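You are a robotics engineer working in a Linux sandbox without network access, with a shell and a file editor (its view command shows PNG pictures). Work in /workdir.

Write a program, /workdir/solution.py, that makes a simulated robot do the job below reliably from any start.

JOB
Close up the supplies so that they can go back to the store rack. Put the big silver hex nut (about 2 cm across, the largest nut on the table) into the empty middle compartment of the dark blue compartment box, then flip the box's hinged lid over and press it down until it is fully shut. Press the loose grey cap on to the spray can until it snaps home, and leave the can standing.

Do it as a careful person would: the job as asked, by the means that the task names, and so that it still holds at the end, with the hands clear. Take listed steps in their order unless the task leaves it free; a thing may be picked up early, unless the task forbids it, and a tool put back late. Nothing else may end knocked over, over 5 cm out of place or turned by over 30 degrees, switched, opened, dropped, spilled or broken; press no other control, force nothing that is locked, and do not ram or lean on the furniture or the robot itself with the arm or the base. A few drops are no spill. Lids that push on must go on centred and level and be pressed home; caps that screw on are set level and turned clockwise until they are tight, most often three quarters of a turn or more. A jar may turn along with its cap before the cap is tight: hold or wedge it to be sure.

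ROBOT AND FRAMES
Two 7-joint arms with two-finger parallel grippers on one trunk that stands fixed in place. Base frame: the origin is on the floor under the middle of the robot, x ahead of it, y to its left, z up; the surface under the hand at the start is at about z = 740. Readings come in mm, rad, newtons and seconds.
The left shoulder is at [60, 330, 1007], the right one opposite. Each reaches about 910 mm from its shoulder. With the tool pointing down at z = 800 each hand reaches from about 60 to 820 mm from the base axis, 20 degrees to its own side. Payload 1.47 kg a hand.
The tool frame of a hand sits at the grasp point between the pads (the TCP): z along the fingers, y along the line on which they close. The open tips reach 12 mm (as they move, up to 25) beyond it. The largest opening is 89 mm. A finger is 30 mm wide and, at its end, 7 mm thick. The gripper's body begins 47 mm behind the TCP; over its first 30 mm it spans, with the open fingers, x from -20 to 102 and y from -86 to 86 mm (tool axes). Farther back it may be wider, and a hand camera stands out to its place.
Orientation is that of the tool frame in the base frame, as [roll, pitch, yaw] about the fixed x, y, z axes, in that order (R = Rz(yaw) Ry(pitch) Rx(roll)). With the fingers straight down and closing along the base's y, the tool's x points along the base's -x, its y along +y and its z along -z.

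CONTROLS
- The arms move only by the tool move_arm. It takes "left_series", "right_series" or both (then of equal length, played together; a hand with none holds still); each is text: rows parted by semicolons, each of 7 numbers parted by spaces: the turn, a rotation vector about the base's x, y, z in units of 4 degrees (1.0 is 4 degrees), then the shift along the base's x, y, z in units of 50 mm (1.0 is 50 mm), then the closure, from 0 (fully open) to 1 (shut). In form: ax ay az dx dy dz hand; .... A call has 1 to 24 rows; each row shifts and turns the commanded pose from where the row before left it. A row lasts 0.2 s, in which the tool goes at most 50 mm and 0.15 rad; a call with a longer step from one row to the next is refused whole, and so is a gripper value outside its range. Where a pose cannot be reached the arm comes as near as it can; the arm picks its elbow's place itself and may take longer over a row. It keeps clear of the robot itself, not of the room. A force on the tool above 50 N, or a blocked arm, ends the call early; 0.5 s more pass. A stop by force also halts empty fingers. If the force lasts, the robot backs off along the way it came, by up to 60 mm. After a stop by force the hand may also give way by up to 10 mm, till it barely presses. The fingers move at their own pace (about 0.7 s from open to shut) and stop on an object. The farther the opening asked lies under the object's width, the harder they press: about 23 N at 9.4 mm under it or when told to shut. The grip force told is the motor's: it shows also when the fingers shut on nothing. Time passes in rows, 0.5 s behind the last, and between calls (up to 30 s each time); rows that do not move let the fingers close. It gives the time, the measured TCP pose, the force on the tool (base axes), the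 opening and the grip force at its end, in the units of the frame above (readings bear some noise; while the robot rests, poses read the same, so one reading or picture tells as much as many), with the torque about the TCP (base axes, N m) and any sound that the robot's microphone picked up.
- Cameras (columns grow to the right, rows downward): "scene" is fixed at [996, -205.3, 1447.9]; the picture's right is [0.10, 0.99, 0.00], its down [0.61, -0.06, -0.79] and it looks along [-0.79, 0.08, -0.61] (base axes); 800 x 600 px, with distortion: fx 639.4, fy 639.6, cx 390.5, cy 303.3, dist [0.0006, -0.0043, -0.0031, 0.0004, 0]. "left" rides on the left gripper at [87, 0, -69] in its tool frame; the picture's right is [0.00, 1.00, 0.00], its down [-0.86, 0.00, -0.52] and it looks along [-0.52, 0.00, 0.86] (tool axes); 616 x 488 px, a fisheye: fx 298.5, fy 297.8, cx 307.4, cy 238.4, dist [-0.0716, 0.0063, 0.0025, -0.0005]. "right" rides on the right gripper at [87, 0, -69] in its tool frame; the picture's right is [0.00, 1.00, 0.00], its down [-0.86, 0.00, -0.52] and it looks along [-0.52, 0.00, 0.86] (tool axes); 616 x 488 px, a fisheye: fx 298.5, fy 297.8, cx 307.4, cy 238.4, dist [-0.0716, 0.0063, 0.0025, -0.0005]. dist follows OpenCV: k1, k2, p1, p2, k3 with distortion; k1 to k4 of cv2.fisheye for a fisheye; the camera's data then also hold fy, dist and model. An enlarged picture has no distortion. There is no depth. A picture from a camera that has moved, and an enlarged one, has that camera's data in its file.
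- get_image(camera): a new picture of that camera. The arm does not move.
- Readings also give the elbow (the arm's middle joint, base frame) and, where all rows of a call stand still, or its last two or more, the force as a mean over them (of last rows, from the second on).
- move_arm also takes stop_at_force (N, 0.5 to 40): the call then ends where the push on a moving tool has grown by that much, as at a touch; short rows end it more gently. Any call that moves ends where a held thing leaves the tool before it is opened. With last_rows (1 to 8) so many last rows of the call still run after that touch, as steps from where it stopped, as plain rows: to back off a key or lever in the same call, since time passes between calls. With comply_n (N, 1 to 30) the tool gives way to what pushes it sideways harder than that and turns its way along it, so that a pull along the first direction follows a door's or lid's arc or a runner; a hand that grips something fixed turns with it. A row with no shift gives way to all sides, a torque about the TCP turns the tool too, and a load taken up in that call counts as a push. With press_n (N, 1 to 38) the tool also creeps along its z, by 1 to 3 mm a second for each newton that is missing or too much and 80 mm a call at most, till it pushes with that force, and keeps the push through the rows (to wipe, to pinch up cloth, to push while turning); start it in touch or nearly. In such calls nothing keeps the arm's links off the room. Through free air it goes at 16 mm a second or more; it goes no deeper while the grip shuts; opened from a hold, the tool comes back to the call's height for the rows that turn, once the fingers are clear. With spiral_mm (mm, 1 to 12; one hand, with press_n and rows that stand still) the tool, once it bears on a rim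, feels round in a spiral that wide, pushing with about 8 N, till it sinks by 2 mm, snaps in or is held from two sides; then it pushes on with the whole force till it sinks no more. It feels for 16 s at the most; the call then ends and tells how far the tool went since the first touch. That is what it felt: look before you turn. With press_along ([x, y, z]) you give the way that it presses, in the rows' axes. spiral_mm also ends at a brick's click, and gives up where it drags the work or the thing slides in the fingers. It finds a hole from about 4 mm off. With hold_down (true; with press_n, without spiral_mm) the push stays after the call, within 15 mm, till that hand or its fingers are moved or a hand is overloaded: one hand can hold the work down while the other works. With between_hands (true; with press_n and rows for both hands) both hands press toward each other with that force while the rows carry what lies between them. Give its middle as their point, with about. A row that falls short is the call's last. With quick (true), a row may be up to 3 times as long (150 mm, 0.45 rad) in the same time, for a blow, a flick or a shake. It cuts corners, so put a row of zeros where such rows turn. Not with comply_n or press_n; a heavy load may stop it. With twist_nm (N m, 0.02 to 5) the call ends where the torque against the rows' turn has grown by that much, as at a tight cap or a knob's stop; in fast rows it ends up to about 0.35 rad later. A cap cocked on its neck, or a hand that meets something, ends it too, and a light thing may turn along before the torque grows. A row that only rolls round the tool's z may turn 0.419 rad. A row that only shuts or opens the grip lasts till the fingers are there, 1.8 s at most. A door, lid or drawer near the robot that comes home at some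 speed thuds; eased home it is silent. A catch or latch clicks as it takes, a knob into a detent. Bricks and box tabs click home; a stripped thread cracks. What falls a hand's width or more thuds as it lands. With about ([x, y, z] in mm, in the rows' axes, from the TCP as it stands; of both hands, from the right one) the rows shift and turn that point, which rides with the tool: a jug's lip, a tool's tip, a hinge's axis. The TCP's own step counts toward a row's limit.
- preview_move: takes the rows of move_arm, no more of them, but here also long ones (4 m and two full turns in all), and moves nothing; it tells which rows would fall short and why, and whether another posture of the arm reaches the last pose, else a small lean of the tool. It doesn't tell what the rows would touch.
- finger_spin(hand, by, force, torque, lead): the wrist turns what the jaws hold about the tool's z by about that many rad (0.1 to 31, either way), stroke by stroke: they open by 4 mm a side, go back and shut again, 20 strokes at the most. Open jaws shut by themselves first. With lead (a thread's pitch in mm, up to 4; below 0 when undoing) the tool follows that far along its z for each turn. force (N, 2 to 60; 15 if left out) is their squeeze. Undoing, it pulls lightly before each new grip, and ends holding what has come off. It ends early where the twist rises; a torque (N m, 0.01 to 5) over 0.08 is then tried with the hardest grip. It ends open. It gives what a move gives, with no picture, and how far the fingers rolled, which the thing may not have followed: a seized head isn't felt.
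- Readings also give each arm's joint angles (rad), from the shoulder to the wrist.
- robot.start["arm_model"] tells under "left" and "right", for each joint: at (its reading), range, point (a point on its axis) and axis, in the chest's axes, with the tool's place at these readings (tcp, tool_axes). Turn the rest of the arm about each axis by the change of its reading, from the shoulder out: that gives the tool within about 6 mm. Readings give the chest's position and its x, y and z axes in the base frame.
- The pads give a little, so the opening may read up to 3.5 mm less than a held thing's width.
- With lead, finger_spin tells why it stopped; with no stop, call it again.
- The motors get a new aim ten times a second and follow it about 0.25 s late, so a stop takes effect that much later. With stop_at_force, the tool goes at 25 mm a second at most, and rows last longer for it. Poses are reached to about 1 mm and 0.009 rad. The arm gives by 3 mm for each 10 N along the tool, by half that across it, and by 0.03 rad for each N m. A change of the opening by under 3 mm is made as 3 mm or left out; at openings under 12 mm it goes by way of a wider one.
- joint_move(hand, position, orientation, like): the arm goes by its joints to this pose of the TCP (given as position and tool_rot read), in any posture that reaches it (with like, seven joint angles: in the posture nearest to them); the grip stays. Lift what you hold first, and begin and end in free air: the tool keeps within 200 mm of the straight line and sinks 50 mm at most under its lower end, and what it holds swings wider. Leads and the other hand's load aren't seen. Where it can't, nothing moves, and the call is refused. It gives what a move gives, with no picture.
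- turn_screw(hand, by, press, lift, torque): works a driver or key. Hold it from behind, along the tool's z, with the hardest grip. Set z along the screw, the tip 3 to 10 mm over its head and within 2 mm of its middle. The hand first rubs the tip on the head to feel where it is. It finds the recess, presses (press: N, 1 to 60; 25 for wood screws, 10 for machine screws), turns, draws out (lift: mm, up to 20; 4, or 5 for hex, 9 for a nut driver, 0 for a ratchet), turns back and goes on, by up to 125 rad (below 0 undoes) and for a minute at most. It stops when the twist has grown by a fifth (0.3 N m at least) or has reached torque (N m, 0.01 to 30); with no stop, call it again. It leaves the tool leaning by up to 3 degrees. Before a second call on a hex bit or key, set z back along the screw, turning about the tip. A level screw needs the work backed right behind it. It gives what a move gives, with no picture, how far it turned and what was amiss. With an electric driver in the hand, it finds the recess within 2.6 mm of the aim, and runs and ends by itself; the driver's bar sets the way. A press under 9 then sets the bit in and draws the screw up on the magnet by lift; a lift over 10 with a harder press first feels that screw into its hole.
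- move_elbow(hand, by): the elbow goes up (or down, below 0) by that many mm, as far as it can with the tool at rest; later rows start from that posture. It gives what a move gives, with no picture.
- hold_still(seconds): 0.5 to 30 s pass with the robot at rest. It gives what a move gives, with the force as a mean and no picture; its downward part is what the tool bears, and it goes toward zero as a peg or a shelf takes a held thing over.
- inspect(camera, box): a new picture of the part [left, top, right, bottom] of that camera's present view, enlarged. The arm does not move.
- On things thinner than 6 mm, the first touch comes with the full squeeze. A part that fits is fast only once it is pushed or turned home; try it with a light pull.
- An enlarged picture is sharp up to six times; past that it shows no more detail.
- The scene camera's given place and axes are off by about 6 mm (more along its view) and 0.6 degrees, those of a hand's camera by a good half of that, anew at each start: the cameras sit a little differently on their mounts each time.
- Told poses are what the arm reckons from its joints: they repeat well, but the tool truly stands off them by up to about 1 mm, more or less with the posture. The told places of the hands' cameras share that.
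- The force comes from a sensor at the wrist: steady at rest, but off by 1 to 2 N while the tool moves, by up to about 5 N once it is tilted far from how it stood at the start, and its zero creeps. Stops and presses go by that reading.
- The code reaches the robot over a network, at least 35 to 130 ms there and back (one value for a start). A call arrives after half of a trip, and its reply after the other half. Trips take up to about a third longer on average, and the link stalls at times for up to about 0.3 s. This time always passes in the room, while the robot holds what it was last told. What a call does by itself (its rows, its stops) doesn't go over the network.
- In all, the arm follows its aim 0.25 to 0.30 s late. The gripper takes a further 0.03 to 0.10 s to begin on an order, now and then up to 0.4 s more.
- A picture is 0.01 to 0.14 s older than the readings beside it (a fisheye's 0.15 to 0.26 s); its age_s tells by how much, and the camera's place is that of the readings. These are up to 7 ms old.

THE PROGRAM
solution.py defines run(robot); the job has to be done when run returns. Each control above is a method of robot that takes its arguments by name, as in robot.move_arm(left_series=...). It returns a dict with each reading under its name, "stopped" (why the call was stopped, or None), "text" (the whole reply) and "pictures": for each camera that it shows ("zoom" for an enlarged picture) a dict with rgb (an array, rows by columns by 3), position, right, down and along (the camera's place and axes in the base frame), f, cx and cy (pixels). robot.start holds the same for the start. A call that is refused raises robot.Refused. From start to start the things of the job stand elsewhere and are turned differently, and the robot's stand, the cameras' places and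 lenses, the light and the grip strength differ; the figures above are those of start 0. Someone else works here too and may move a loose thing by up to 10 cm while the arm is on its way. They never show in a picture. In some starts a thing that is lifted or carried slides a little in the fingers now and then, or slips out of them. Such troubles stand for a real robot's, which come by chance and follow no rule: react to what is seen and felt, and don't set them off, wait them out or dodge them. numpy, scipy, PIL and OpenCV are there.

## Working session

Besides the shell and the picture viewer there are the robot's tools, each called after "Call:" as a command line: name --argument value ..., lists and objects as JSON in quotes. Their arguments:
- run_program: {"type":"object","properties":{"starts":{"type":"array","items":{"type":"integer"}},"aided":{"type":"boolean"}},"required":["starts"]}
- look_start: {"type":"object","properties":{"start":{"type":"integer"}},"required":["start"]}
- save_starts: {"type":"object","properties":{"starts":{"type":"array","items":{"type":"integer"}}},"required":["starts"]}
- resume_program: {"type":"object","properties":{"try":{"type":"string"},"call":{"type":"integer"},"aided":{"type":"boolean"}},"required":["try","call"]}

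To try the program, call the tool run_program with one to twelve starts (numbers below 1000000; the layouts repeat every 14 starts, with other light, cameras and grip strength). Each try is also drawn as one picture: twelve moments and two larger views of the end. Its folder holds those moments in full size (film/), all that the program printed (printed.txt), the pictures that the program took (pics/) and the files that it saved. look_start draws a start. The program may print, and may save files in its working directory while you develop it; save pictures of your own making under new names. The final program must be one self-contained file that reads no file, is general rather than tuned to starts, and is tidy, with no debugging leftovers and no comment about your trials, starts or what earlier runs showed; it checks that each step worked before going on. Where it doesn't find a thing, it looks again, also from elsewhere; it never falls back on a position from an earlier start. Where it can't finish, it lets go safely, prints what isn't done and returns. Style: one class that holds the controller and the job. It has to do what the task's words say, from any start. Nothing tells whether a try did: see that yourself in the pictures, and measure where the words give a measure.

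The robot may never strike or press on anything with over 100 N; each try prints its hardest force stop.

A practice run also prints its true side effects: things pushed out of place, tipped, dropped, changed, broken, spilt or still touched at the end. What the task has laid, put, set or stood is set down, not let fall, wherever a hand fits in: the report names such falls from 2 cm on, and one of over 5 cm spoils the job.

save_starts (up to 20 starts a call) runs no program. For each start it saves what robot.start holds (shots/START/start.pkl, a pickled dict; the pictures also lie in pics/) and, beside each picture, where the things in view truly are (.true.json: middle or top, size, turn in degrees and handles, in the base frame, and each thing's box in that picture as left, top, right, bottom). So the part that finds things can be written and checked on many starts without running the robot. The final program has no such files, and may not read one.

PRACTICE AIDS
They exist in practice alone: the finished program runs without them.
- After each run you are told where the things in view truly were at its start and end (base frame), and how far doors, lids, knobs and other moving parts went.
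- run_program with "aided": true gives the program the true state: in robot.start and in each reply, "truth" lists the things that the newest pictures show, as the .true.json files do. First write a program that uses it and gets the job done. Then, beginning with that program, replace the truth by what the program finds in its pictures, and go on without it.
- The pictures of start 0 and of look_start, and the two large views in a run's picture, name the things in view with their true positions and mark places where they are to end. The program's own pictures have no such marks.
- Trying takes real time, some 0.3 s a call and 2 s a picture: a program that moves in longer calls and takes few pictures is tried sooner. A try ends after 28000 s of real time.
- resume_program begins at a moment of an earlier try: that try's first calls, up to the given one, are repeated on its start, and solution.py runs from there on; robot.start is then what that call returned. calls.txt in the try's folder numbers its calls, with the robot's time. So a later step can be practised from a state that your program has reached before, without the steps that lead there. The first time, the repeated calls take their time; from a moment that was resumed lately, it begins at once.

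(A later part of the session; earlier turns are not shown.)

```bash
cd /workdir && cat src/f_plan.py src/g_job.py
```

```text
    # ---------------------------------------------------------------- planning

    def obstacles(self, names):
        """Points on the surfaces of known things."""
        points = [np.zeros((0, 3))]
        for name in names:
            pose = self.known[name]
            if name == "box":
                a, b = BOX_LENGTH / 2, BOX_WIDTH / 2
                along, across, heights = np.arange(-a, a + 1, 4), np.arange(-b, b, 4), (14, BOX_HEIGHT)
                walls = [-a, 3 - a, -DIVIDER - 1, 1 - DIVIDER, DIVIDER - 1, DIVIDER + 1, a - 3, a]
                points += [self.on_box(pose, self.lattice(along, [-b, 3 - b, b - 3, b], heights)),
                           self.on_box(pose, self.lattice(walls, across, heights)),
                           self.on_lid(pose, self.lattice(along, np.arange(0, LID_REACH + 1, 8), [0]))]
            elif name == "can":
                profile = [(CAN_RADIUS, z) for z in range(6, 150, 10)] + [(25, 158), (17, 167), (8, CAN_HEIGHT)]
                points.append(self.rings(profile, 32) + [*pose, TABLE])
            else:
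                corners = self.cap_shape(pose)[0]
                points += [corners, np.linspace(corners[:48], corners[48:96], 6).reshape(-1, 3)]
        return np.vstack(points)

    def clearance(self, stance, gap, points):
        """The least distance between the hand and some points."""
        local = (points - stance[:3]) @ self.axes_of(stance)
        local = local[np.abs(local[:, :2]).max(1) < 130, None]
        blocks = self.hand_blocks(gap)
        out = np.maximum(blocks[:, 0] - local, local - blocks[:, 1])
        distance = np.linalg.norm(np.maximum(out, 0), axis=-1) + np.minimum(out.max(-1), 0)
        return distance.min(initial=100)

    def effort(self, hand, stance):
        """What speaks against a stance: its lean, the wrist's twist and the arm's stretch."""
        twist = self.twist(hand, stance)
        wrist = self.span(hand, stance[:3] - 250 * self.axes_of(stance)[:, 2])
        return (20 * np.linalg.norm(stance[4:]) + 0.4 * abs(twist - self.twist(hand, self.aim[hand]))
                + 6 * max(abs(twist) - 2.1, 0) + 0.2 * max(210 - wrist, wrist - 670, 0))

    def choose(self, hand, options, gap, around=(), room=1):
        """Of some (cost, path), the reachable one that is cheapest and has room between things."""
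        points = self.obstacles(around)
        queue = [(cost + self.effort(hand, path[0]), False, k) for k, (cost, path) in enumerate(options)]
        heapq.heapify(queue)
        limit = len(self.shunned) + 30
        while queue and len(self.shunned) < limit:
            cost, has_room, k = heapq.heappop(queue)
            path = options[k][1]
            if any(h == hand and np.all(np.abs(path[0] - stance) < [10, 10, 10, 0.35, 0.06, 0.06])
                   for h, stance in self.shunned):
                continue
            if not has_room:
                free = min(self.clearance(stance, gap, points) for stance in path)
                if free > 1:
                    heapq.heappush(queue, (cost + 20 * max(1 - free / room, 0), True, k))
            elif self.reachable(hand, path):
                return path
            else:
                self.shunned.append((hand, path[0]))
        raise RuntimeError("there is no way for the hand")

    def clutter(self, hand, name, radius, gap):
        """A function of a grasp: the share of the ground under the fingers that is not bare."""
        pic = self.look(hand)
        tones = np.dstack([pic["light"] / 0.8, pic["cool"] / 0.3, pic["green"] / 0.15])
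        ring = self.rings([(radius + 4, 0)]) + np.r_[self.known[name][:2], TABLE]
        bare = np.median(self.sample(tones, self.project(pic, ring)), 0)
        odd = (np.abs(tones - bare).max(-1) > 1) * pic["free"]
        out = gap / 2 + np.array([1, 6, 11, 16])
        soles = self.lattice(range(-18, 19, 6), np.r_[-out, out], [self.tip_reach(gap)])

        def share(stance):
            spots = (soles @ self.axes_of(stance).T + stance[:3]) * [1, 1, 0] + UP * (TABLE + 10)
            return self.sample(odd, self.project(pic, spots)).mean()
        return share

    @staticmethod
    def leans(*angles):
        """Upright, and leaning by each angle in eight directions."""
        ways = np.arange(8) * np.pi / 4
        return [np.zeros(2)] + [a * np.array([np.cos(w), np.sin(w)]) for a in angles for w in ways]

    def survey(self, hand, name):
        """Hold the hand's camera over a thing and measure it; search for it if it has gone."""
        for _ in range(3):
            height = 200 if name == "nut" and self.apart("nut", "can") > 280 else 265
            lens = np.r_[self.known[name][:2], TABLE + height - LENS[2]]
            views = [(0.1 * aside, [self.stance(hand, lens, self.aim[hand][3] + a, offset=LENS + [aside - 20, 0, 0])])
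                     for a in np.radians(range(0, 360, 30)) for aside in (0, 60)]
            view = self.choose(hand, views, OPEN)[0]
            if self.travel(hand, view) or self.travel(hand, view):
                if self.examine(hand, name, self.known[name], 20) is not None:
                    return self.known[name]
                self.find(name)
        raise RuntimeError(f"could not make out the {name} from above")

    def apart(self, a, b):
        return np.linalg.norm(self.known[a][:2] - self.known[b][:2])

    def still_there(self, hand, name, tolerance):
        """Measure a thing again from where the hand is. Returns whether it has stayed."""
        before = self.known[name]
        now = self.examine(hand, name, before, 12)
        return now is not None and np.linalg.norm(now[:2] - before[:2]) < tolerance

    def neighbours(self, hand, name, *others):
        """Those of some things that stand near one, with their places made sure of."""
        near = [other for other in others if self.apart(name, other) < 330]
        for other in near:
            if all(self.examine(camera, other, self.known[other], 20) is None for camera in (hand, "scene")):
                self.pick_out(other, [self.look(camera) for camera in CAMERAS])
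        return near

    # ----------------------------------------------------------------- grasping

    def grasp(self, hand, name, stance):
        """Go down round a thing and shut the fingers. Returns whether the hand holds it."""
        opening = self.opening[hand]
        self.creep(hand, self.raised(stance, 40), stance)
        if self.aim[hand][2] > stance[2] + 3:
            self.shunned.append((hand, stance))
            return False
        self.taken_at[hand] = stance
        self.laid.discard(name)
        self.grip(hand, 0)
        if not self.holds(hand, name):
            self.grip(hand, opening)
        return self.holds(hand, name)

    def weigh(self, hand):
        """Lift the held thing a little. Returns its weight in N."""
        self.settle()
        before = self.state[hand + "_wrist_force"][2]
        self.play(hand, [self.raised(self.aim[hand], 6)], step=1.5)
        self.settle()
        return before - self.state[hand + "_wrist_force"][2]

    def put_back(self, hand):
        """Set down what the hand holds, where it was taken."""
        if self.holds(hand, "nut") or self.holds(hand, "cap"):
            if self.travel(hand, self.raised(self.taken_at[hand], 25)):
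                self.touch_down(hand, self.taken_at[hand][2] - 20)
            self.grip(hand, min(self.gap(hand) + 12, OPEN))

    # ------------------------------------------------------------------ the nut

    def nut_grasps(self, hand):
        """Ways to take the nut, each with its cost: best is deep, mid-pad and on two flats."""
        nut = self.known["nut"]
        pitches = (0, 0.1, -0.1, 0.2, -0.2, 0.32, -0.32, 0.45, -0.45, 0.6, -0.6)
        for k, pitch, roll, aside in itertools.product(range(24), pitches, (0, 0.12, -0.12), (0, 5, -5, 9, -9)):
            heading = nut[3] + k * np.pi / 12
            lean = self.turn(heading)[:2, :2] @ [roll, pitch]
            stance = self.stance(hand, nut[:3], heading, lean, (aside, 0, self.tip_reach(NUT_FLATS)))
            slope = self.axes_of(stance)[2, :2]
            lift = 1.2 + np.abs(slope) @ [14, NUT_GAP / 2 + 7] + aside * slope[0]
            bare = lift + abs(slope[1]) * NUT_FLATS / 2
            if bare < NUT_HEIGHT - 3:
                yield bare + 0.4 * abs(aside) + 12 * abs(self.wrap(k * np.pi / 12, np.pi / 3)), self.raised(stance, lift)

    def pick_nut(self, hand):
        nut = self.known["nut"]
        around = self.neighbours(hand, "nut", "box", "can", "cap")
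        clutter = self.clutter(hand, "nut", NUT_FLATS / 2, NUT_GAP)
        options = [(cost + 25 * clutter(stance), [stance]) for cost, stance in self.nut_grasps(hand)]
        stance = self.choose(hand, options, NUT_GAP, around, 8)[0]
        self.opening[hand] = NUT_GAP
        if not (self.travel(hand, self.raised(stance, 50)) and self.still_there(hand, "nut", 5)):
            return False
        return self.grasp(hand, "nut", stance + np.r_[self.known["nut"][:2] - nut[:2], 0, 0, 0, 0])

    def lay_nut_in(self, hand):
        """Set the held nut down on the floor of the middle compartment."""
        box = self.survey(hand, "box")
        if not self.holds(hand, "nut"):
            return
        around = ["box"] + self.neighbours(hand, "box", "can")
        hinge = self.turn(box[2])[:2, 0]
        release = self.gap(hand) + 7
        tips = (0, 0, self.tip_reach(NUT_FLATS))
        options = [(0, [self.stance(hand, self.on_box(box, [0, out, BOX_FLOOR + 2]), box[2] + a, -lean * hinge, tips)])
                   for out in (8, 12, 16) for lean in (0, 0.08, 0.16, 0.22) for a in np.radians(range(0, 360, 15))]
        place = self.choose(hand, options, release, around, 7)[0]
        if not (self.travel(hand, self.raised(place, 150)) and self.still_there(hand, "box", 3)):
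            return
        if abs(self.known["box"][2] - box[2]) > 0.05 or not self.holds(hand, "nut"):
            return
        self.touch_down(hand, place[2] - 5)
        if self.holds(hand, "nut") and self.aim[hand][2] < place[2] + 10:
            self.play(hand, [self.raised(self.aim[hand], 0.7)])
            self.grip(hand, release)
            self.laid.add("nut")
            self.known["nut"] = self.resting("nut", place[:3] + self.axes_of(place) @ tips)

    def stow_nut(self, hand):
        """One go at the nut. Returns True once it is seen lying where it was put."""
        nut = self.survey(hand, "nut")
        if "nut" in self.laid:
            self.neighbours(hand, "nut", "box")
            if np.all(np.abs(self.in_box_frame(nut)) < [DIVIDER, BOX_WIDTH / 2]):
                return True
        self.pick_nut(hand)
        for _ in range(4):
            if self.holds(hand, "nut"):
                self.lay_nut_in(hand)
        return False

    # ------------------------------------------------------------------ the lid

    def lid_stroke(self, hand, box, along, side, lean):
        """Stances in which the shut fingers, from behind the lid, swing it nearly shut."""
        front = self.turn(box[2])[:, 1]
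        heading = box[2] + side * np.pi / 2
        edge = 14 if side % 2 else 7
        angles = np.linspace(box[3] + 0.22, 0.14, 9)
        points = [self.on_lid(np.r_[box[:3], a], [along, 80, 3]) - edge * front for a in angles]
        path = [self.stance(hand, point, heading, lean, (0, 0, self.tip_reach(0))) for point in points]
        return [np.r_[stance[:3], path[0][3:]] for stance in path]

    def swing_lid(self, hand, box, around):
        options = [(0.03 * abs(along), self.lid_stroke(hand, box, along, side, lean))
                   for along in (0, -45, 45) for side in range(4) for lean in self.leans(0.2)]
        stroke = self.choose(hand, options, 0, around, 20)
        if self.travel(hand, self.raised(stroke[0], 52)) and self.still_there(hand, "box", 6):
            self.creep(hand, *stroke)
            self.known["box"] = np.r_[box[:3], 0.14]

    def press_lid(self, hand, box, around):
        """Ease the lid home and press it by its catch. Returns whether it lay flush."""
        catch = self.on_box(box, [0, BOX_WIDTH / 2 - 16, HINGE_HEIGHT + 0.8])
        options = [(0, [self.stance(hand, catch, self.aim[hand][3] + a, lean, (0, 0, self.tip_reach(0)))])
                   for a in np.radians(range(0, 360, 15)) for lean in self.leans(0.12)]
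        shut = self.choose(hand, options, 0, around, 15)[0]
        self.travel(hand, self.raised(shut, 5))
        if not self.near(self.aim[hand], shut, 25) or not self.touch_down(hand, shut[2] - 4, step=0.4):
            return False
        self.press(hand, 8)
        return abs(self.pose(hand)[0][2] - shut[2]) < 3

    def shut_lid(self, hand):
        """One go at the lid. Returns True once it is felt and seen to be shut."""
        self.opening[hand] = 0
        box = self.survey(hand, "box")
        around = self.neighbours(hand, "box", "can", "cap")
        if box[3] > 0.3:
            self.swing_lid(hand, box, around)
            return False
        return self.press_lid(hand, box, around) and abs(self.survey(hand, "box")[3]) < 0.1

    # ------------------------------------------------------------------ the cap

    def pick_cap(self, hand):
        around = self.neighbours(hand, "cap", "can", "box")
        clutter = self.clutter(hand, "cap", CAP_RADIUS, OPEN)
        hold = (0, 0, CAP_HOLD)
        stances = [self.stance(hand, self.known["cap"][:3], a, offset=hold) for a in np.radians(range(0, 360, 10))]
        stance = self.choose(hand, [(10 * clutter(s), [s]) for s in stances], OPEN, around, 25)[0]
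        self.opening[hand] = OPEN
        if self.travel(hand, self.raised(stance, 55)) and self.still_there(hand, "cap", 6):
            self.held_cap = self.cap_shape([*hold, 0, 0])[0]
            self.grasp(hand, "cap", self.stance(hand, self.known["cap"][:3], stance[3], offset=hold))

    def cap_in_hand(self, hand):
        """The held cap's middle and its axis, both in the tool frame: it may have slid."""
        self.settle()
        place, axes = self.pose(hand)
        body = self.cap_shape(np.zeros(5))[0] * [1, -1, -1]

        def shape(values):
            """The body, and the seam round its top that shows from this close."""
            corners = (Rotation.from_rotvec([0, values[3], 0]).apply(body) + values[:3]) @ axes.T + place
            return [corners, corners[96:144]]
        pic = self.zoom(hand, self.lattice([-40, 40], [-34, 34], [-36, 60]) @ axes.T + place, masked=False)
        soft = self.softened(pic, 1.5)
        slides = self.lattice(range(-5, 6), [0], range(-5, 6), [0])
        starts = []
        for centre in self.lattice([-11, 0, 11], [0], range(-15, 41, 11), np.arange(-0.4, 0.41, 0.04)):
            scores = self.match(soft, "held cap", shape(centre), slides[:, :3] @ axes.T, 80)
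            starts.append((scores.max(), centre + slides[scores.argmax()]))
        fits = [self.fit(pic, shape, start, [3, 1, 3, 0.1], (1.5, 0.8, 0.4))
                for _, start in heapq.nlargest(4, starts, key=lambda start: start[0])]
        values = max(fits, key=lambda values: self.match(pic, "held cap", shape(values))[0])
        self.held_cap = (shape(values)[0] - place) @ axes
        return values[:3] * [1, 0, 1], Rotation.from_rotvec([0, values[3], 0]).apply(-UP)

    def cap_seat(self):
        """The cap's pose when it is home on the can."""
        return np.r_[self.known["can"], TABLE + CAN_SEAT + CAP_HEIGHT / 2, 0, 0]

    def set_cap_on(self, hand):
        """Set the held cap on the can, centred and level, and let go of it."""
        self.survey(hand, "can")
        heading, home = self.aim[hand][3], self.cap_seat()
        for _ in range(5):
            if not self.holds(hand, "cap"):
                return
            middle, axis = self.cap_in_hand(hand)
            lean = np.cross(self.axes_of([0, 0, 0, heading, 0, 0]) @ axis, UP)[:2]
            seat = self.stance(hand, home[:3], heading, lean, middle)
            if self.near(self.aim[hand], self.raised(seat, 44), 2.5):
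                break
            self.go(hand, self.raised(seat, 60), self.raised(seat, 44), step=20)
        else:
            return
        if not self.still_there(hand, "can", 4):
            return
        self.sounds.clear()
        if self.touch_down(hand, seat[2] - 14) and self.holds(hand, "cap") and self.aim[hand][2] < seat[2] + 7:
            self.press(hand, 4)
            self.grip(hand, OPEN)
            self.laid.add("cap")
            self.known["cap"] = home
        self.go(hand, self.raised(self.aim[hand], 70), step=20)

    def cap_is_on(self, hand):
        return any(self.examine(camera, "cap", self.cap_seat(), 20) is not None for camera in (hand, "scene"))

    def press_cap(self, hand):
        """Press the cap home with the shut fingers. Returns whether it snapped."""
        top = self.cap_seat()[:3] + UP * CAP_HEIGHT / 2
        home = self.stance(hand, top, self.aim[hand][3], offset=(0, 0, self.tip_reach(0)))
        self.grip(hand, 0)
        self.creep(hand, self.raised(home, 18))
        if not self.touch_down(hand, home[2] - 4):
            return False
        for force in (10, 15, 20, 26):
            self.press(hand, force)
            if self.sounds[-1:] == ["snap"] or self.pose(hand)[0][2] > home[2] + 5:
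                break
        self.go(hand, self.raised(home, 45), step=15)
        return self.sounds[-1:] == ["snap"]

    def cap_can(self, hand):
        """One go at the cap. Returns True once it is pressed home and seen on the standing can."""
        if "cap" not in self.laid:
            self.survey(hand, "cap")
            self.pick_cap(hand)
            if self.holds(hand, "cap") and self.apart("cap", "can") < 15 and self.weigh(hand) > 2:
                # The can comes along, so the cap is fast on it.
                self.creep(hand, self.taken_at[hand])
                self.grip(hand, OPEN)
                return True
            for _ in range(4):
                if self.holds(hand, "cap"):
                    self.set_cap_on(hand)
        if "cap" in self.laid and self.cap_is_on(hand) and self.press_cap(hand) and self.cap_is_on(hand):
            return True
        self.laid.discard("cap")
        return False

    # ------------------------------------------------------------------ the job

    def persist(self, attempt, *names):
        """Repeat an attempt, with the hand that best reaches some things, until it succeeds."""
        stuck = []
        for _ in range(TRIES):
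            hand, other = sorted(HANDS, key=lambda h: (stuck.count(h), max(
                abs(self.span(h, self.known[name]) - 400) for name in names)))
            self.stand_by([other], PARKED)
            try:
                if attempt(hand):
                    return
            except RuntimeError:
                stuck.append(hand)
                if len(stuck) > 2:
                    raise
            finally:
                self.put_back(hand)
        raise RuntimeError(f"it did not work in {TRIES} tries")

    def run(self):
        for hand in HANDS:
            self.calibrate(hand)
        self.find("box", "can", "cap", "nut")
        try:
            self.persist(self.stow_nut, "nut", "box")
            self.persist(self.shut_lid, "box")
        except RuntimeError as error:
            print("NOT DONE box", error)
        try:
            self.persist(self.cap_can, "cap", "can")
        except RuntimeError as error:
            print("NOT DONE cap", error)
        self.stand_by(HANDS, PARKED)


def run(robot):
    CloseUpSupplies(robot).run()
```

```bash
cd /workdir && cat src/c_shapes.py src/d_vision.py src/e_find.py
```

```text
    # ------------------------------------------------------------------ shapes
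    # A shape is a list of convex parts, each given by its corner points.

    @staticmethod
    def turn(yaw):
        c, s = np.cos(yaw), np.sin(yaw)
        return np.array([[c, -s, 0], [s, c, 0], [0, 0, 1]])

    @staticmethod
    def rings(profile, count=48):
        """Points on circles about the z axis, one circle for each (radius, height)."""
        a = np.arange(count) * 2 * np.pi / count
        return np.vstack([np.c_[r * np.cos(a), r * np.sin(a), np.full(count, z)]
                          for r, z in profile])

    @staticmethod
    def lattice(*axes):
        return np.stack(np.meshgrid(*axes, indexing="ij"), -1).reshape(-1, len(axes)).astype(float)

    def on_box(self, box, points):
        """From the box's frame (x along the hinge, y from hinge to catch) to the base frame."""
        return np.asarray(points, float) @ self.turn(box[2]).T + [box[0], box[1], TABLE]

    def in_box_frame(self, place):
        box = self.known["box"]
        return (place[:2] - box[:2]) @ self.turn(box[2])[:2, :2]

    def on_lid(self, box, points):
        """From the lid's frame (x along the hinge, y out from it, z its outer side)."""
        swing = Rotation.from_rotvec([box[3], 0, 0])
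        return self.on_box(box, swing.apply(points) + [0, -BOX_WIDTH / 2, HINGE_HEIGHT])

    def box_shape(self, box):
        """box: x, y, yaw, opening angle of the lid."""
        a, b = BOX_LENGTH / 2, BOX_WIDTH / 2

        def slab(*heights):
            return np.vstack([self.lattice([-a, a], [2.5 - b, b - 2.5], heights),
                              self.lattice([2.5 - a, a - 2.5], [-b, b], heights)])
        return [self.on_box(box, slab(1, BOX_HEIGHT)), self.on_lid(box, slab(-1, 1) + [0, b, 0])]

    def nut_shape(self, nut):
        """nut: x, y, height of its foot, yaw of a corner."""
        corner, flat = NUT_FLATS / np.sqrt(3), NUT_FLATS / 2
        body = np.vstack([self.rings([(corner, 0.9), (corner, NUT_HEIGHT - 0.9)], 6),
                          self.rings([(flat - 0.3, 0), (flat - 0.3, NUT_HEIGHT)], 12)])
        bore = self.rings([(NUT_BORE, NUT_HEIGHT)], 24)
        return [part @ self.turn(nut[3]).T + nut[:3] for part in (body, bore)]

    def can_shape(self, can):
        """can: x, y. The parts are the body, the shoulder, the valve's rim and the nozzle."""
        dome = [(31.6, 144), (31.1, 146.4), (24.7, 158)]
        profiles = ([(32.8, 1), (32.4, 137)] + dome, dome, [(16.5, 162.8), (16.5, 165.7)], [(8.3, 166), (8, 176.4)])
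        return [self.rings(profile) + [can[0], can[1], TABLE] for profile in profiles]

    def cap_shape(self, cap):
        """cap: its middle, and the rotation vector (x, y) that tilts it from upright."""
        half = CAP_HEIGHT / 2
        body = self.rings([(CAP_RADIUS, -half), (32.3, half - 3.5), (31, half - 0.8), (28.5, half)])
        return [Rotation.from_rotvec([cap[3], cap[4], 0]).apply(body) + cap[:3]]

    @staticmethod
    def tip_reach(gap):
        """How far the finger tips stand beyond the TCP: they swing on links 55 mm long."""
        return np.sqrt(55.0 ** 2 - (gap / 2 - 9) ** 2) - 30

    def hand_blocks(self, gap):
        """The hand as blocks (lowest and highest corner) in the tool frame; the camera's last."""
        g, t = gap / 2, self.tip_reach(gap)
        side = [(16, g, g + 7, t - 41, t), (8, g + 6, g + 13, t - 41, t - 9),
                (14, g, g + 18, -47, t - 41), (8, g + 10, g + 33, t - 70, t - 48),
                (7, g + 25, 54 + 0.72 * g, -90, t - 62)]
        blocks = [((-x, min(s * y0, s * y1), z0), (x, max(s * y0, s * y1), z1))
                  for x, y0, y1, z0, z1 in side for s in (-1, 1)]
        blocks += [((-28, -52, -80), (28, 52, -47)), ((-38, -53, -200), (38, 53, -80)),
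                   ((-58, -18, -121), (-30, 18, -82)),
                   ((30, -6, -128), (85, 6, -88)), ((74, -12, -100), (108, 12, -66))]
        return np.array(blocks, float)

    # ---------------------------------------------------------------- pictures

    @staticmethod
    def project(pic, points):
        """Pixels of points; those that the lens cannot see land far outside the picture."""
        d = np.asarray(points, float) - pic["position"]
        x, y, z = d @ pic["right"], d @ pic["down"], d @ pic["along"]
        k = pic.get("dist")
        r = np.hypot(x, y) + 1e-9
        if pic.get("model") == "fisheye":
            t = np.arctan2(r, z)
            scale = t * np.polyval([*k[::-1], 1], t * t) / r
            u, v, seen = x * scale, y * scale, t < 1.3
        else:
            seen = r < (4 if k is None else 1.5) * z
            u, v = x / np.maximum(z, 1), y / np.maximum(z, 1)
            if k is not None:
                q = u * u + v * v
                gain = 1 + q * (k[0] + q * (k[1] + q * k[4]))
                u, v = (u * gain + 2 * k[2] * u * v + k[3] * (q + 2 * u * u),
                        v * gain + 2 * k[3] * u * v + k[2] * (q + 2 * v * v))
        pixels = np.stack([pic["cx"] + pic["f"] * u, pic["cy"] + pic.get("fy", pic["f"]) * v], -1)
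        return np.where(seen[..., None], pixels, -1e4)

    @staticmethod
    def sample(image, pixels):
        grid = np.resize(pixels.astype(np.float32), (pixels.size // 512 + 1, 256, 2))
        return np.resize(cv2.remap(image, grid, None, cv2.INTER_LINEAR), pixels.shape[:-1] + image.shape[2:])

    @staticmethod
    def scale_at(pic, point):
        """Pixels for each mm at a point."""
        d = point - pic["position"]
        return pic["f"] / (np.linalg.norm(d) if pic.get("model") == "fisheye"
                           else max(d @ pic["along"], 1))

    def cover(self, pic, parts, margin=0):
        """Mask of the pixels that convex parts cover, grown (or shrunk) by a margin."""
        mask = np.zeros(pic["rgb"].shape[:2], np.uint8)
        for part in parts:
            pixels = self.project(pic, part)
            pixels = pixels[pixels[:, 0] > -1e4].round().astype(np.int32)
            if len(pixels) > 2:
                cv2.fillConvexPoly(mask, cv2.convexHull(pixels), 1)
        kernel = np.ones((2 * abs(margin) + 1,) * 2, np.uint8)
        return (cv2.dilate if margin > 0 else cv2.erode)(mask, kernel) > 0

    def look(self, camera):
        self.settle()
        return self.develop(self.robot.get_image(camera=camera)["pictures"][camera], camera)

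    def zoom(self, camera, points, masked=True):
        """An enlarged picture of some points, or None if they are out of the camera's view."""
        self.settle()
        view = dict(self.first_view[camera])
        if camera in HANDS:
            (then, axes_then), (now, axes_now) = view["tool"], self.pose(camera)
            turn = axes_now @ axes_then.T
            view.update({key: turn @ view[key] for key in ("right", "down", "along")},
                        position=now + turn @ (view["position"] - then), tool=(now, axes_now))
            view.update(self.remount(view, self.mount[camera]))
        pixels = self.project(view, points)
        size = np.array(view["rgb"].shape[1::-1])
        if np.all((pixels > 0) & (pixels < size), axis=1).mean() < 0.4:
            return None
        pixels = pixels[pixels[:, 0] > -1e4]
        middle = (pixels.min(0) + pixels.max(0)) / 2
        half = np.maximum(np.ptp(pixels, axis=0) / 2, size[1] / 12)
        box = np.clip([middle - half, middle + half], 0, size).round().astype(int).ravel().tolist()
        try:
            return self.develop(self.robot.inspect(camera=camera, box=box)["pictures"]["zoom"], camera, masked)
        except self.robot.Refused:
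            return None

    def develop(self, raw, camera, masked=True):
        """Add to a picture its corrected pose, its free pixels, its colours and its edges."""
        pic = dict(raw, camera=camera)
        for key in ("position", "right", "down", "along"):
            pic[key] = np.array(raw[key], float)
        rgb = np.asarray(raw["rgb"], np.float32)
        free = np.zeros(rgb.shape[:2], bool)
        free[3:-3, 3:-3] = True
        if pic.get("model") == "fisheye":
            rows, cols = np.indices(free.shape)
            free &= np.hypot(cols - pic["cx"], rows - pic["cy"]) < free.shape[1] / 2 - 8
        if camera in HANDS:
            place, axes = pic["tool"] = self.pose(camera)
            pic.update(self.remount(pic, self.mount[camera]))
            parts = [self.lattice(*np.linspace(low, high, 6).T)
                     for low, high in self.hand_blocks(self.gap(camera))[:-2]]
            if self.holds(camera, "cap"):
                parts.append(self.held_cap)
            if masked:
                free &= ~self.cover(pic, [part @ axes.T + place for part in parts], 4)
        pic["free"] = free.astype(np.float32)
        red, green, blue = np.moveaxis(np.log(cv2.GaussianBlur(rgb, (0, 0), 0.7) + 10), -1, 0)
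        if camera not in self.table_tint:
            spots = self.project(pic, self.lattice(range(320, 560, 10), range(-500, 400, 10), [TABLE]))
            spots = spots[self.sample(pic["free"], spots) > 0.5]
            light = self.sample(green, spots)
            self.table_tint[camera] = np.median(self.sample(blue - red, spots)[light >= np.median(light)])
        pic["light"] = (red + green + blue) / 3
        pic["level"] = np.median(pic["light"])
        pic["cool"] = blue - red - self.table_tint[camera]
        pic["green"] = green - (red + blue) / 2
        pic["tones"] = np.dstack([pic["light"], 2.5 * cv2.GaussianBlur(pic["cool"], (0, 0), 0.7)])
        gx, gy = (cv2.Sobel(pic["tones"], cv2.CV_32F, *d) / 8 for d in ((1, 0), (0, 1)))
        power = (gx * gx + gy * gy).sum(-1)
        pic["grain"] = max(float(np.sqrt(np.median(power[free]))), 0.004) if free.any() else 1.0
        weight = pic["free"] / (power + (2.5 * pic["grain"]) ** 2)
        pic["edges"] = np.dstack([(gx * gx - gy * gy).sum(-1) * weight, 2 * (gx * gy).sum(-1) * weight])
        return pic

    @staticmethod
    def remount(pic, mount):
        """A hand camera's pose after a shift and a turn (six values in the tool frame)."""
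        axes = pic["tool"][1]
        turn = Rotation.from_rotvec(axes @ mount[3:]).as_matrix()
        moved = {key: turn @ pic[key] for key in ("right", "down", "along")}
        return dict(moved, position=pic["position"] + axes @ mount[:3])

    # ----------------------------------------------------------- outline fitting

    def outline(self, pic, parts, count, merge=False):
        """Matrices that turn a shape's corners into points on its outline and their tangents.

        With merge, only the outline of all parts together is kept.
        """
        corners = np.vstack(parts)
        sight = corners.mean(0) - pic["position"]
        across = np.cross(pic["down"], sight)
        frame = np.array([across, np.cross(sight, across), sight])
        flat = (corners - pic["position"]) @ (frame.T / np.linalg.norm(frame, axis=1))
        flat = (1000 * flat[:, :2] / np.maximum(flat[:, 2:], 1)).astype(np.float32)
        firsts = np.cumsum([0] + [len(part) for part in parts])
        hulls = [a + cv2.convexHull(flat[a:b], returnPoints=False).ravel()
                 for a, b in zip(firsts, firsts[1:])]
        starts, ends = np.concatenate(hulls), np.concatenate([np.roll(h, -1) for h in hulls])
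        run = np.r_[0, np.cumsum(np.linalg.norm(flat[ends] - flat[starts], axis=1))]
        at = np.interp((np.arange(count) + 0.5) / count * run[-1], run, np.arange(len(run)))
        side, share = at.astype(int), at[:, None] % 1
        first, second = (np.arange(len(corners)) == e[side, None] for e in (starts, ends))
        mix, tangent = first * (1 - share) + second * share, 1.0 * second - first
        if merge:
            outer = [all(cv2.pointPolygonTest(flat[h], (float(u), float(v)), True) < 0.01 for h in hulls)
                     for u, v in mix @ flat]
            mix, tangent = mix[outer], tangent[outer]
        return mix, tangent

    def normals(self, pic, points, tangents):
        """Outward normals, in the picture, of an outline."""
        step = tangents / (np.linalg.norm(tangents, axis=-1, keepdims=True) + 1e-9)
        d = self.project(pic, points + 0.1 * step) - self.project(pic, points)
        return d[..., ::-1] * [1, -1] / (np.linalg.norm(d, axis=-1, keepdims=True) + 1e-12)

    def match(self, pic, name, parts, shifts=np.zeros((1, 3)), count=200):
        """How well a thing's outline agrees with the picture (up to 1), for each shift."""
        mix, tangent = self.outline(pic, parts, count, merge=name == "box")
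        points = mix @ np.vstack(parts)
        normal = self.normals(pic, points, tangent @ np.vstack(parts))
        pixels = self.project(pic, points + shifts[:, None])
        free = self.sample(pic["free"], pixels)
        step = normal * max(2.0, 4 * self.scale_at(pic, points.mean(0)))
        nx, ny = normal.T
        votes = (self.sample(pic["edges"], pixels) * np.c_[nx * nx - ny * ny, 2 * nx * ny]).sum(-1)
        if name == "box":
            inner, outer = (np.clip(self.sample(pic["cool"], pixels + s) / 0.12 - 2, 0, 1)
                            for s in (-step, step))
            votes = 0.4 * votes + 0.6 * (inner - outer) * free
        elif name == "cap":
            inner = pixels - step
            votes *= ((np.abs(self.sample(pic["cool"], inner) - 0.2) < 0.16)
                      & (self.sample(pic["light"], inner) > pic["level"] - 1.0))
        return votes.sum(1) / np.maximum(free.sum(1), 0.5 * len(points))

    @staticmethod
    def softened(pic, pixels):
        return dict(pic, edges=cv2.GaussianBlur(pic["edges"], (0, 0), max(0.5, pixels)))

    def find_edges(self, pic, pixels, normal, reach):
        """Offsets along the normals to the clearest edges within reach, and their weights."""
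        steps = np.arange(-int(reach) - 2, int(reach) + 3)
        line = pixels[:, None] + steps[:, None] * normal[:, None]
        along = (normal[:, ::-1] * [1, -1])[:, None]
        profile = np.mean([self.sample(pic["tones"], line + s * along) for s in (-2, -1, 0, 1, 2)], 0)
        slope = np.linalg.norm(profile[:, 2:] - profile[:, :-2], axis=-1) / 2
        before, here, after = slope[:, :-2], slope[:, 1:-1], slope[:, 2:]
        peaks = here * (here >= before) * (here >= after) * (self.sample(pic["free"], line)[:, 2:-2] > 0.9)
        clear = peaks / (peaks + 4 * pic["grain"])
        best = np.arange(len(pixels)), np.argmax(clear * np.exp(-0.4 * (steps[2:-2] / reach) ** 2), 1)
        fine = (after[best] - before[best]) / (2 * (2 * here[best] - before[best] - after[best]) + 1e-9)
        return steps[2:-2][best[1]] + np.clip(fine, -0.5, 0.5), clear[best] * (peaks[best] > pic["grain"])

    def fit(self, pic, shape, guess, spread, reaches, merge=False):
        """Pull a shape's outline on to the edges. Values with a spread of 0 stay as guessed."""
        guess, spread = np.array(guess, float), np.array(spread, float)
        change = np.zeros(len(guess))
        for reach in reaches:
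            parts = shape(guess + change * spread)
            corners = np.vstack(parts)
            reach = max(2.0, reach * self.scale_at(pic, corners.mean(0)))
            mix, tangent = self.outline(pic, parts, 240, merge)
            pixels = self.project(pic, mix @ corners)
            normal = self.normals(pic, mix @ corners, tangent @ corners)
            offset, weight = self.find_edges(pic, pixels, normal, reach)

            def misfit(values):
                moved = self.project(pic, mix @ np.vstack(shape(guess + values * spread))) - pixels
                return np.r_[weight * ((moved * normal).sum(1) - offset) * 5 / reach, 0.5 * values]
            change = least_squares(misfit, change, loss="cauchy", max_nfev=12).x
        return guess + change * spread

    # ------------------------------------------------------------ finding things

    def likeness(self, pic, name, places):
        """For a grid of places on the table: how much each looks like the thing."""
        step = places[1, 0, 0] - places[0, 0, 0]
        if name == "box":
            pixels = self.project(pic, places + UP * BOX_HEIGHT / 2)
            tinted = (self.sample(pic["cool"], pixels) > 0.3) | (self.sample(pic["green"], pixels) > 0.15)
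            tinted = tinted * self.sample(pic["free"], pixels)
            cells = self.lattice(*[np.arange(-40, 41) * step] * 2, [0]).reshape(81, 81, 3)
            scores = []
            for yaw in np.radians(range(0, 180, 12)):
                out = (np.abs(cells @ self.turn(yaw))[..., :2] - [BOX_LENGTH / 2, BOX_WIDTH / 2]).max(-1)
                inside, around = out < 0, (out > 8) & (out < 30)
                scores.append(cv2.filter2D(tinted, -1, inside / inside.sum() - 0.5 * around / around.sum()))
            return np.max(scores, 0)
        if name == "nut":
            pixels = self.project(pic, places + UP * NUT_HEIGHT / 2)
            busy = cv2.morphologyEx(pic["light"], cv2.MORPH_GRADIENT, np.ones((3, 3)))
            busy = self.sample(np.tanh(busy / 0.5) * pic["free"], pixels)
            grey = np.exp(-(self.sample(pic["cool"], pixels) - 0.08) ** 2 / 0.08)
            light = self.sample(pic["light"], pixels)

            def around(values, *radii):
                ring = self.rings([(r / step, 0) for r in radii], 12)[:, :2].round().astype(int)
                return np.array([np.roll(values, tuple(shift), (0, 1)) for shift in ring])
            hole = np.tanh(2 * (np.sort(around(light, 6), 0)[1] - light)) * busy * grey
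            return (ndimage.uniform_filter(busy * grey, 5) - around(busy, 21, 30).mean(0)
                    + 0.4 * ndimage.maximum_filter(hole, 3))
        scores = np.zeros(places.shape[:2])
        for i, j in itertools.product(range(0, len(places), 20), range(0, places.shape[1], 20)):
            tile = places[i:i + 20, j:j + 20]
            middle = tile.mean((0, 1))
            if self.sample(pic["free"], self.project(pic, tile + UP * 40)).any():
                parts = self.shapes[name](self.resting(name, middle))
                found = self.match(pic, name, parts, (tile - middle).reshape(-1, 3), 48)
                scores[i:i + 20, j:j + 20] = found.reshape(tile.shape[:2])
        return scores

    def resting(self, name, place):
        """The pose of a thing that stands at a place as it usually does."""
        in_box = "box" in self.known and np.all(np.abs(self.in_box_frame(place)) < [BOX_LENGTH / 2, BOX_WIDTH / 2])
        rest = {"box": [0, self.known.get("box", [LID_UPRIGHT])[-1]], "nut": [TABLE + in_box * BOX_FLOOR, 0],
                "can": [], "cap": [TABLE + CAP_HEIGHT / 2, 0, 0]}
        return np.r_[place[:2], rest[name]]

    def candidates(self, name, pics, count):
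        """The likeliest places of a thing by all pictures together, each with its best cameras."""
        xs, ys = np.arange(*AREA[:2], 3), np.arange(*AREA[2:], 3)
        places = self.lattice(xs, ys, [TABLE]).reshape(len(xs), len(ys), 3)
        maps = np.array([self.likeness(pic, name, places) for pic in pics])
        spread = ndimage.maximum_filter(maps, (1, 7, 7))
        total = maps.max(0) + spread.mean(0)
        peaks = np.argwhere(total == ndimage.maximum_filter(total, 27 if name == "box" else 15))
        peaks = peaks[np.argsort(-total[tuple(peaks.T)])[:count]]
        return [(self.resting(name, places[i, j]),
                 [pics[k]["camera"] for k in np.argsort(-spread[:, i, j])]) for i, j in peaks]

    def locate(self, pic, name, guess, radius):
        """The pose of a thing near a guess, and how well it agrees with the picture."""
        poses = [np.array(guess, float)]
        if name == "nut":
            poses = [self.resting(name, guess) + [0, 0, 0, yaw] for yaw in np.radians(range(0, 60, 15))]
        elif name == "box" and radius > 20:
            poses = [np.r_[guess[:2], yaw, guess[3]] for yaw in np.radians(range(0, 360, 6))]
        elif name == "box":
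            poses = [np.r_[guess[:3], lid] for lid in np.linspace(0, LID_UPRIGHT, 12)]
        step, spread, reaches = {"box": (4, [20, 20, 0.3, 0.1], (8, 4, 2, 1)),
                                 "nut": (0.6, [5, 5, 0, 0.3], (1.2, 0.7, 0.4)),
                                 "can": (1, [5, 5], (2, 1, 0.6)),
                                 "cap": (1, [5, 5, 0, 0, 0], (3, 1.5, 0.8))}[name]

        def shape(values):
            """The last value is a small change of size, which makes up for errors of depth."""
            foot = np.r_[values[:2], TABLE]
            return [part + (part - foot) * values[-1] for part in self.shapes[name](values[:-1])]
        offsets = np.arange(-radius, radius + step / 2, step)
        shifts = self.lattice(offsets, offsets, [0])
        soft = self.softened(pic, 0.4 * step * self.scale_at(pic, np.r_[guess[:2], TABLE]))
        scores = np.array([self.match(soft, name, self.shapes[name](pose), shifts, 80) for pose in poses])
        fits = []
        for k in np.argsort(-scores.max(1))[:2]:
            start = np.r_[poses[k][:2] + shifts[scores[k].argmax(), :2], poses[k][2:], 0]
            values = self.fit(pic, shape, start, spread + [0.01], reaches, merge=name == "box")
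            fits.append((values[:-1], self.match(pic, name, shape(values))[0]))
            self.size = values[-1]
        return max(fits, key=lambda found: found[1])

    def examine(self, camera, name, guess, radius):
        """Enlarge the place where a thing should be. If it is there, note and return its pose."""
        corners = np.vstack(self.shapes[name](guess))
        margin = self.rings([(radius + 6, 0)], 8)
        pic = self.zoom(camera, (corners + margin[:, None]).reshape(-1, 3))
        if pic is None:
            return None
        pose, score = self.locate(pic, name, guess, radius)
        if score < ENOUGH[name]:
            return None
        self.known[name] = pose
        return pose

    def find(self, *names):
        """Find things anywhere on the table, from other viewpoints if need be."""
        missing = list(names)
        for viewpoint in (None,) + VIEWPOINTS:
            if viewpoint:
                self.stand_by(HANDS, viewpoint)
            pics = [self.look(camera) for camera in CAMERAS]
            missing = [name for name in missing if not self.pick_out(name, pics)]
            if not missing:
                return
        raise RuntimeError("did not find the " + " or the ".join(missing))

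    def pick_out(self, name, pics):
        """Examine the likeliest places of a thing until it shows at one of them."""
        found = self.candidates(name, pics, 6 if name == "nut" else 2)
        tries = [(guess, cameras[0]) for guess, cameras in found]
        tries += [(guess, cameras[1]) for guess, cameras in found[:2]]
        radius = 40 if name == "box" else 20
        return any(self.examine(camera, name, guess, radius) is not None for guess, camera in tries)

    def calibrate(self, hand):
        """Find how a hand's camera sits on its mount, from the outline of the open fingers."""
        g, t = self.gap(hand) / 2, self.tip_reach(self.gap(hand))
        edges = np.array([[(8, g + 14.4, t - 34), (8, g + 14.2, t - 16)],
                          [(16, g + 7.3, t - 16), (16, g + 7.3, t - 6)],
                          [(10, g + 1, t), (-10, g + 1, t)],
                          [(-15, g + 0.6, t - 7), (-15, g + 0.6, t - 34)]])
        edges = np.concatenate([edges[:, ::-1], edges * [1, -1, 1]])
        points = np.vstack([np.linspace(a, b, 12) for a, b in edges])
        tangents = np.repeat(edges[:, 1] - edges[:, 0], 12, axis=0)
        # The fingers stay dark while the background changes, so the brightest of
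        # several pictures shows them against a light ground.
        brightest = self.robot.start["pictures"][hand]["rgb"]
        for _ in range(4):
            self.go(hand, self.aim[hand] + [-25, 30 * SIDE[hand], 10, 0, 0, 0])
            self.mount[hand] = np.zeros(6)
            pic = self.look(hand)
            brightest = np.maximum(brightest, pic["rgb"])
            place, axes = pic["tool"]
            self.mount[hand], share = self.fit_mount(pic, brightest, points @ axes.T + place, tangents @ axes.T)
            if share > 0.85:
                return

    def fit_mount(self, pic, rgb, points, tangents):
        """The mount that puts dark-to-light edges at the points, and the share of them that do."""
        grey = rgb.mean(-1).astype(np.float32)
        normal = self.normals(pic, points, tangents)
        shifts = self.lattice(np.arange(-11, 11, 0.8), np.arange(-9, 9, 0.8), np.arange(-14, 14, 0.8))
        pixels = self.project(pic, points - (shifts @ pic["tool"][1].T)[:, None])
        inner, outer = (self.sample(grey, pixels + s * normal) + 10 for s in (-2, 2))
        contrast = np.clip(np.log(outer / inner), -0.1, 0.5) * (inner < 80)
        mount = np.r_[shifts[contrast.mean(1).argmax()], 0, 0, 0]
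        spread = np.array([4, 4, 4, 0.003, 0.003, 0.003])
        for _ in range(3):
            pixels = self.project(dict(pic, **self.remount(pic, mount)), points)
            profile = self.sample(grey, pixels[:, None] + np.linspace(-3, 3, 25)[:, None] * normal[:, None])
            dark, light = profile[:, :3].mean(1), profile[:, -3:].mean(1)
            offset = 3 - 6 * np.clip((profile.T - dark) / (light - dark + 1e-6), 0, 1).mean(0)
            clear = light > 2 * dark + 10

            def misfit(values):
                moved = self.project(dict(pic, **self.remount(pic, values * spread)), points) - pixels
                return np.r_[3 * clear * ((moved * normal).sum(1) - offset), values]
            mount = least_squares(misfit, mount / spread, loss="soft_l1").x * spread
        return mount, np.mean(clear & (np.abs(offset) < 0.7))
```

```bash
cd /workdir && cat dbg.py build.sh show.py rep.py; ls runs/013_start6
```

```text
# ---- development wrapper
import pickle as _pk, time as _tm, traceback as _tb
np.set_printoptions(precision=2, suppress=True, linewidth=200)
class _Dbg(CloseUpSupplies):
    log = []; truth = {}
    def t(self): return '%5.1f' % self.state['time']
    def develop(self, raw, camera, masked=True):
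        pic = super().develop(raw, camera, masked); pic['n'] = len(self.log)
        self.log.append(dict(raw={k: v for k, v in raw.items() if k != 'rgb'}, camera=camera, mount=dict(self.mount), tint=dict(self.table_tint), known=dict(self.known), masked=masked, opening=dict(self.opening), held=self.held_cap,
                             state={k: v for k, v in self.state.items() if k not in ('pictures', 'truth', 'text')}, calls=[], truth=dict(self.truth), by=[f.name for f in _tb.extract_stack()[-8:]]))
        return pic
    def locate(self, pic, name, guess, radius):
        pose, score = super().locate(pic, name, guess, radius)
        self.log[pic['n']]['calls'].append((name, guess, radius, pose, score))
        print(self.t(), 'LOC', pic['n'], pic['camera'], name, 'r', radius, pose, 'score %.2f' % score, 'sz %.3f' % self.size, 'TRUE', self.truth.get(name))
        return pose, score
    def fit_mount(self, *a):
        m, s = super().fit_mount(*a); print('MOUNT', m[:3], np.degrees(m[3:]), s); return m, s
    def play(self, hand, path, step=40, **o):
        r = super().play(hand, path, step, **o); s = self.state
        print(self.t(), hand[0], 'MOVE', path[-1], 'err', self.measured(hand)[:4] - path[-1][:4], o or '', 'F', s[hand + '_wrist_force'], 'gap', s[hand + '_finger_gap'], s[hand + '_finger_force'], 'STOP ' + str(r)[:110] if r else '')
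        return r
    def choose(self, hand, options, gap, around=(), room=1):
        try: p = super().choose(hand, options, gap, around, room)
        except RuntimeError: print('NOWAY', hand); raise
        if around: print('CHOSE', p[0], 'cost %.1f' % [c for c, q in options if q is p][0], 'clear %.1f' % min(self.clearance(s, gap, self.obstacles(around)) for s in p))
        return p
    def cap_in_hand(self, hand):
        m, a = super().cap_in_hand(hand); p, ax = self.pose(hand); t = self.truth.get('cap')
        print('INHAND', m, 'tilt %.3f' % a[0], t and ((np.array(t[:3]) - p) @ ax, t[4])); return m, a
def _traced(n):
    f = getattr(CloseUpSupplies, n)
    def g(self, *a, **k):
        print(self.t(), '>>', n, *[x for x in a if isinstance(x, str)]); r = f(self, *a, **k)
        if r is not None: print(self.t(), '<<', n, r)
        return r
    setattr(_Dbg, n, g)
for _n in 'find pick_nut lay_nut_in swing_lid press_lid pick_cap set_cap_on press_cap stow_nut shut_lid cap_can right_cap'.split():
    if hasattr(CloseUpSupplies, _n): _traced(_n)
class _Rob:
    def __init__(s, r): s.r = r; s.start = r.start; s.Refused = r.Refused; s.note(r.start)
    def note(s, x):
        for t in x.get('truth', []):
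            n = {'nut': 'nut', 'lid': 'cap', 'spray can': 'can', 'parts organiser': 'box'}.get(t['name'])
            if n and 'centre' in t: _Dbg.truth[n] = (*t['centre'], round(float(np.radians(t['yaw'])), 2), t['tilt'])
    def __getattr__(s, n):
        def f(**k):
            x = getattr(s.r, n)(**k)
            if n == 'inspect': _Dbg.truth.clear()
            s.note(x)
            if x.get('heard'): print('HEARD', x['heard'])
            if n == 'preview_move' and 'short' in x['text']: print('PREVIEW', x['text'][:170])
            return x
        return f
def run(robot):
    j = _Dbg(_Rob(robot))
    try: _main(j) if '_main' in globals() else j.run()
    finally:
        _pk.dump(j.log, open('log.pkl', 'wb')); print('cpu %.0f' % _tm.process_time()); print(' ' * 3000)
#!/bin/bash
# build.sh [extra files]: joins the parts into solution.py
cd /workdir; cat src/*.py "$@" > solution.py; python3 -m py_compile solution.py
# show.py cols width run:n,n,n ... : pictures with their fits
import sys
from dev import *
ims=[];lab=[]
for a in sys.argv[3:]:
    r,ns=a.split(':'); log,get=replay(r)
    for n in map(int,ns.split(',')):
        j,pic,e=get(n); im=draw(j,pic,[(c[0],c[3]) for c in e['calls']])
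        ims.append(im); lab.append(f"{r} {n} {e['camera']} "+' '.join('%s %.2f'%(c[0],c[4]) for c in e['calls']))
mont(ims,int(sys.argv[1]),int(sys.argv[2]),'v/m.png',lab)
# rep.py prefix : one line for each debug run
import sys,glob,re
ab=dict(find='FIND',pick_nut='pn',lay_nut_in='ln',swing_lid='sw',press_lid='pl',pick_cap='pc',set_cap_on='sc',press_cap='PC',right_cap='RIGHT')
for d in sorted(glob.glob(f'/workdir/runs/{sys.argv[1]}*'),key=lambda d:(d.split('/')[-1][:3],int(d.split('start')[-1].split('_')[0]))):
    o=[];t=''
    for l in open(d+'/printed.txt'):
        w=l.split()
        if len(w)>2 and w[1]=='>>' and w[2] in ab: o.append(ab[w[2]]+(':'+w[3] if w[2]=='find' and len(w)==4 else '' if w[2]=='find' else '.'+w[3][0]))
        elif len(w)>3 and w[1]=='<<' and w[2] in('stow_nut','shut_lid','cap_can') and w[3]=='True': o.append('OK')
        elif 'held thing left' in l: o.append('SLIP')
        elif w and w[0] in('HEARD',): o.append('~'+w[1])
        elif w and w[0] in('NOWAY','PREVIEW','Traceback'): o.append(w[0][:4])
        elif 'NOT DONE' in l or 'Not done' in l: o.append(l.strip())
        if len(w)>2 and w[2]=='MOVE': t=w[0]
    print(d.split('/')[-1],t,' '.join(o))
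calls.txt
film
film.png
log.pkl
pics
printed.txt
solution.py
```

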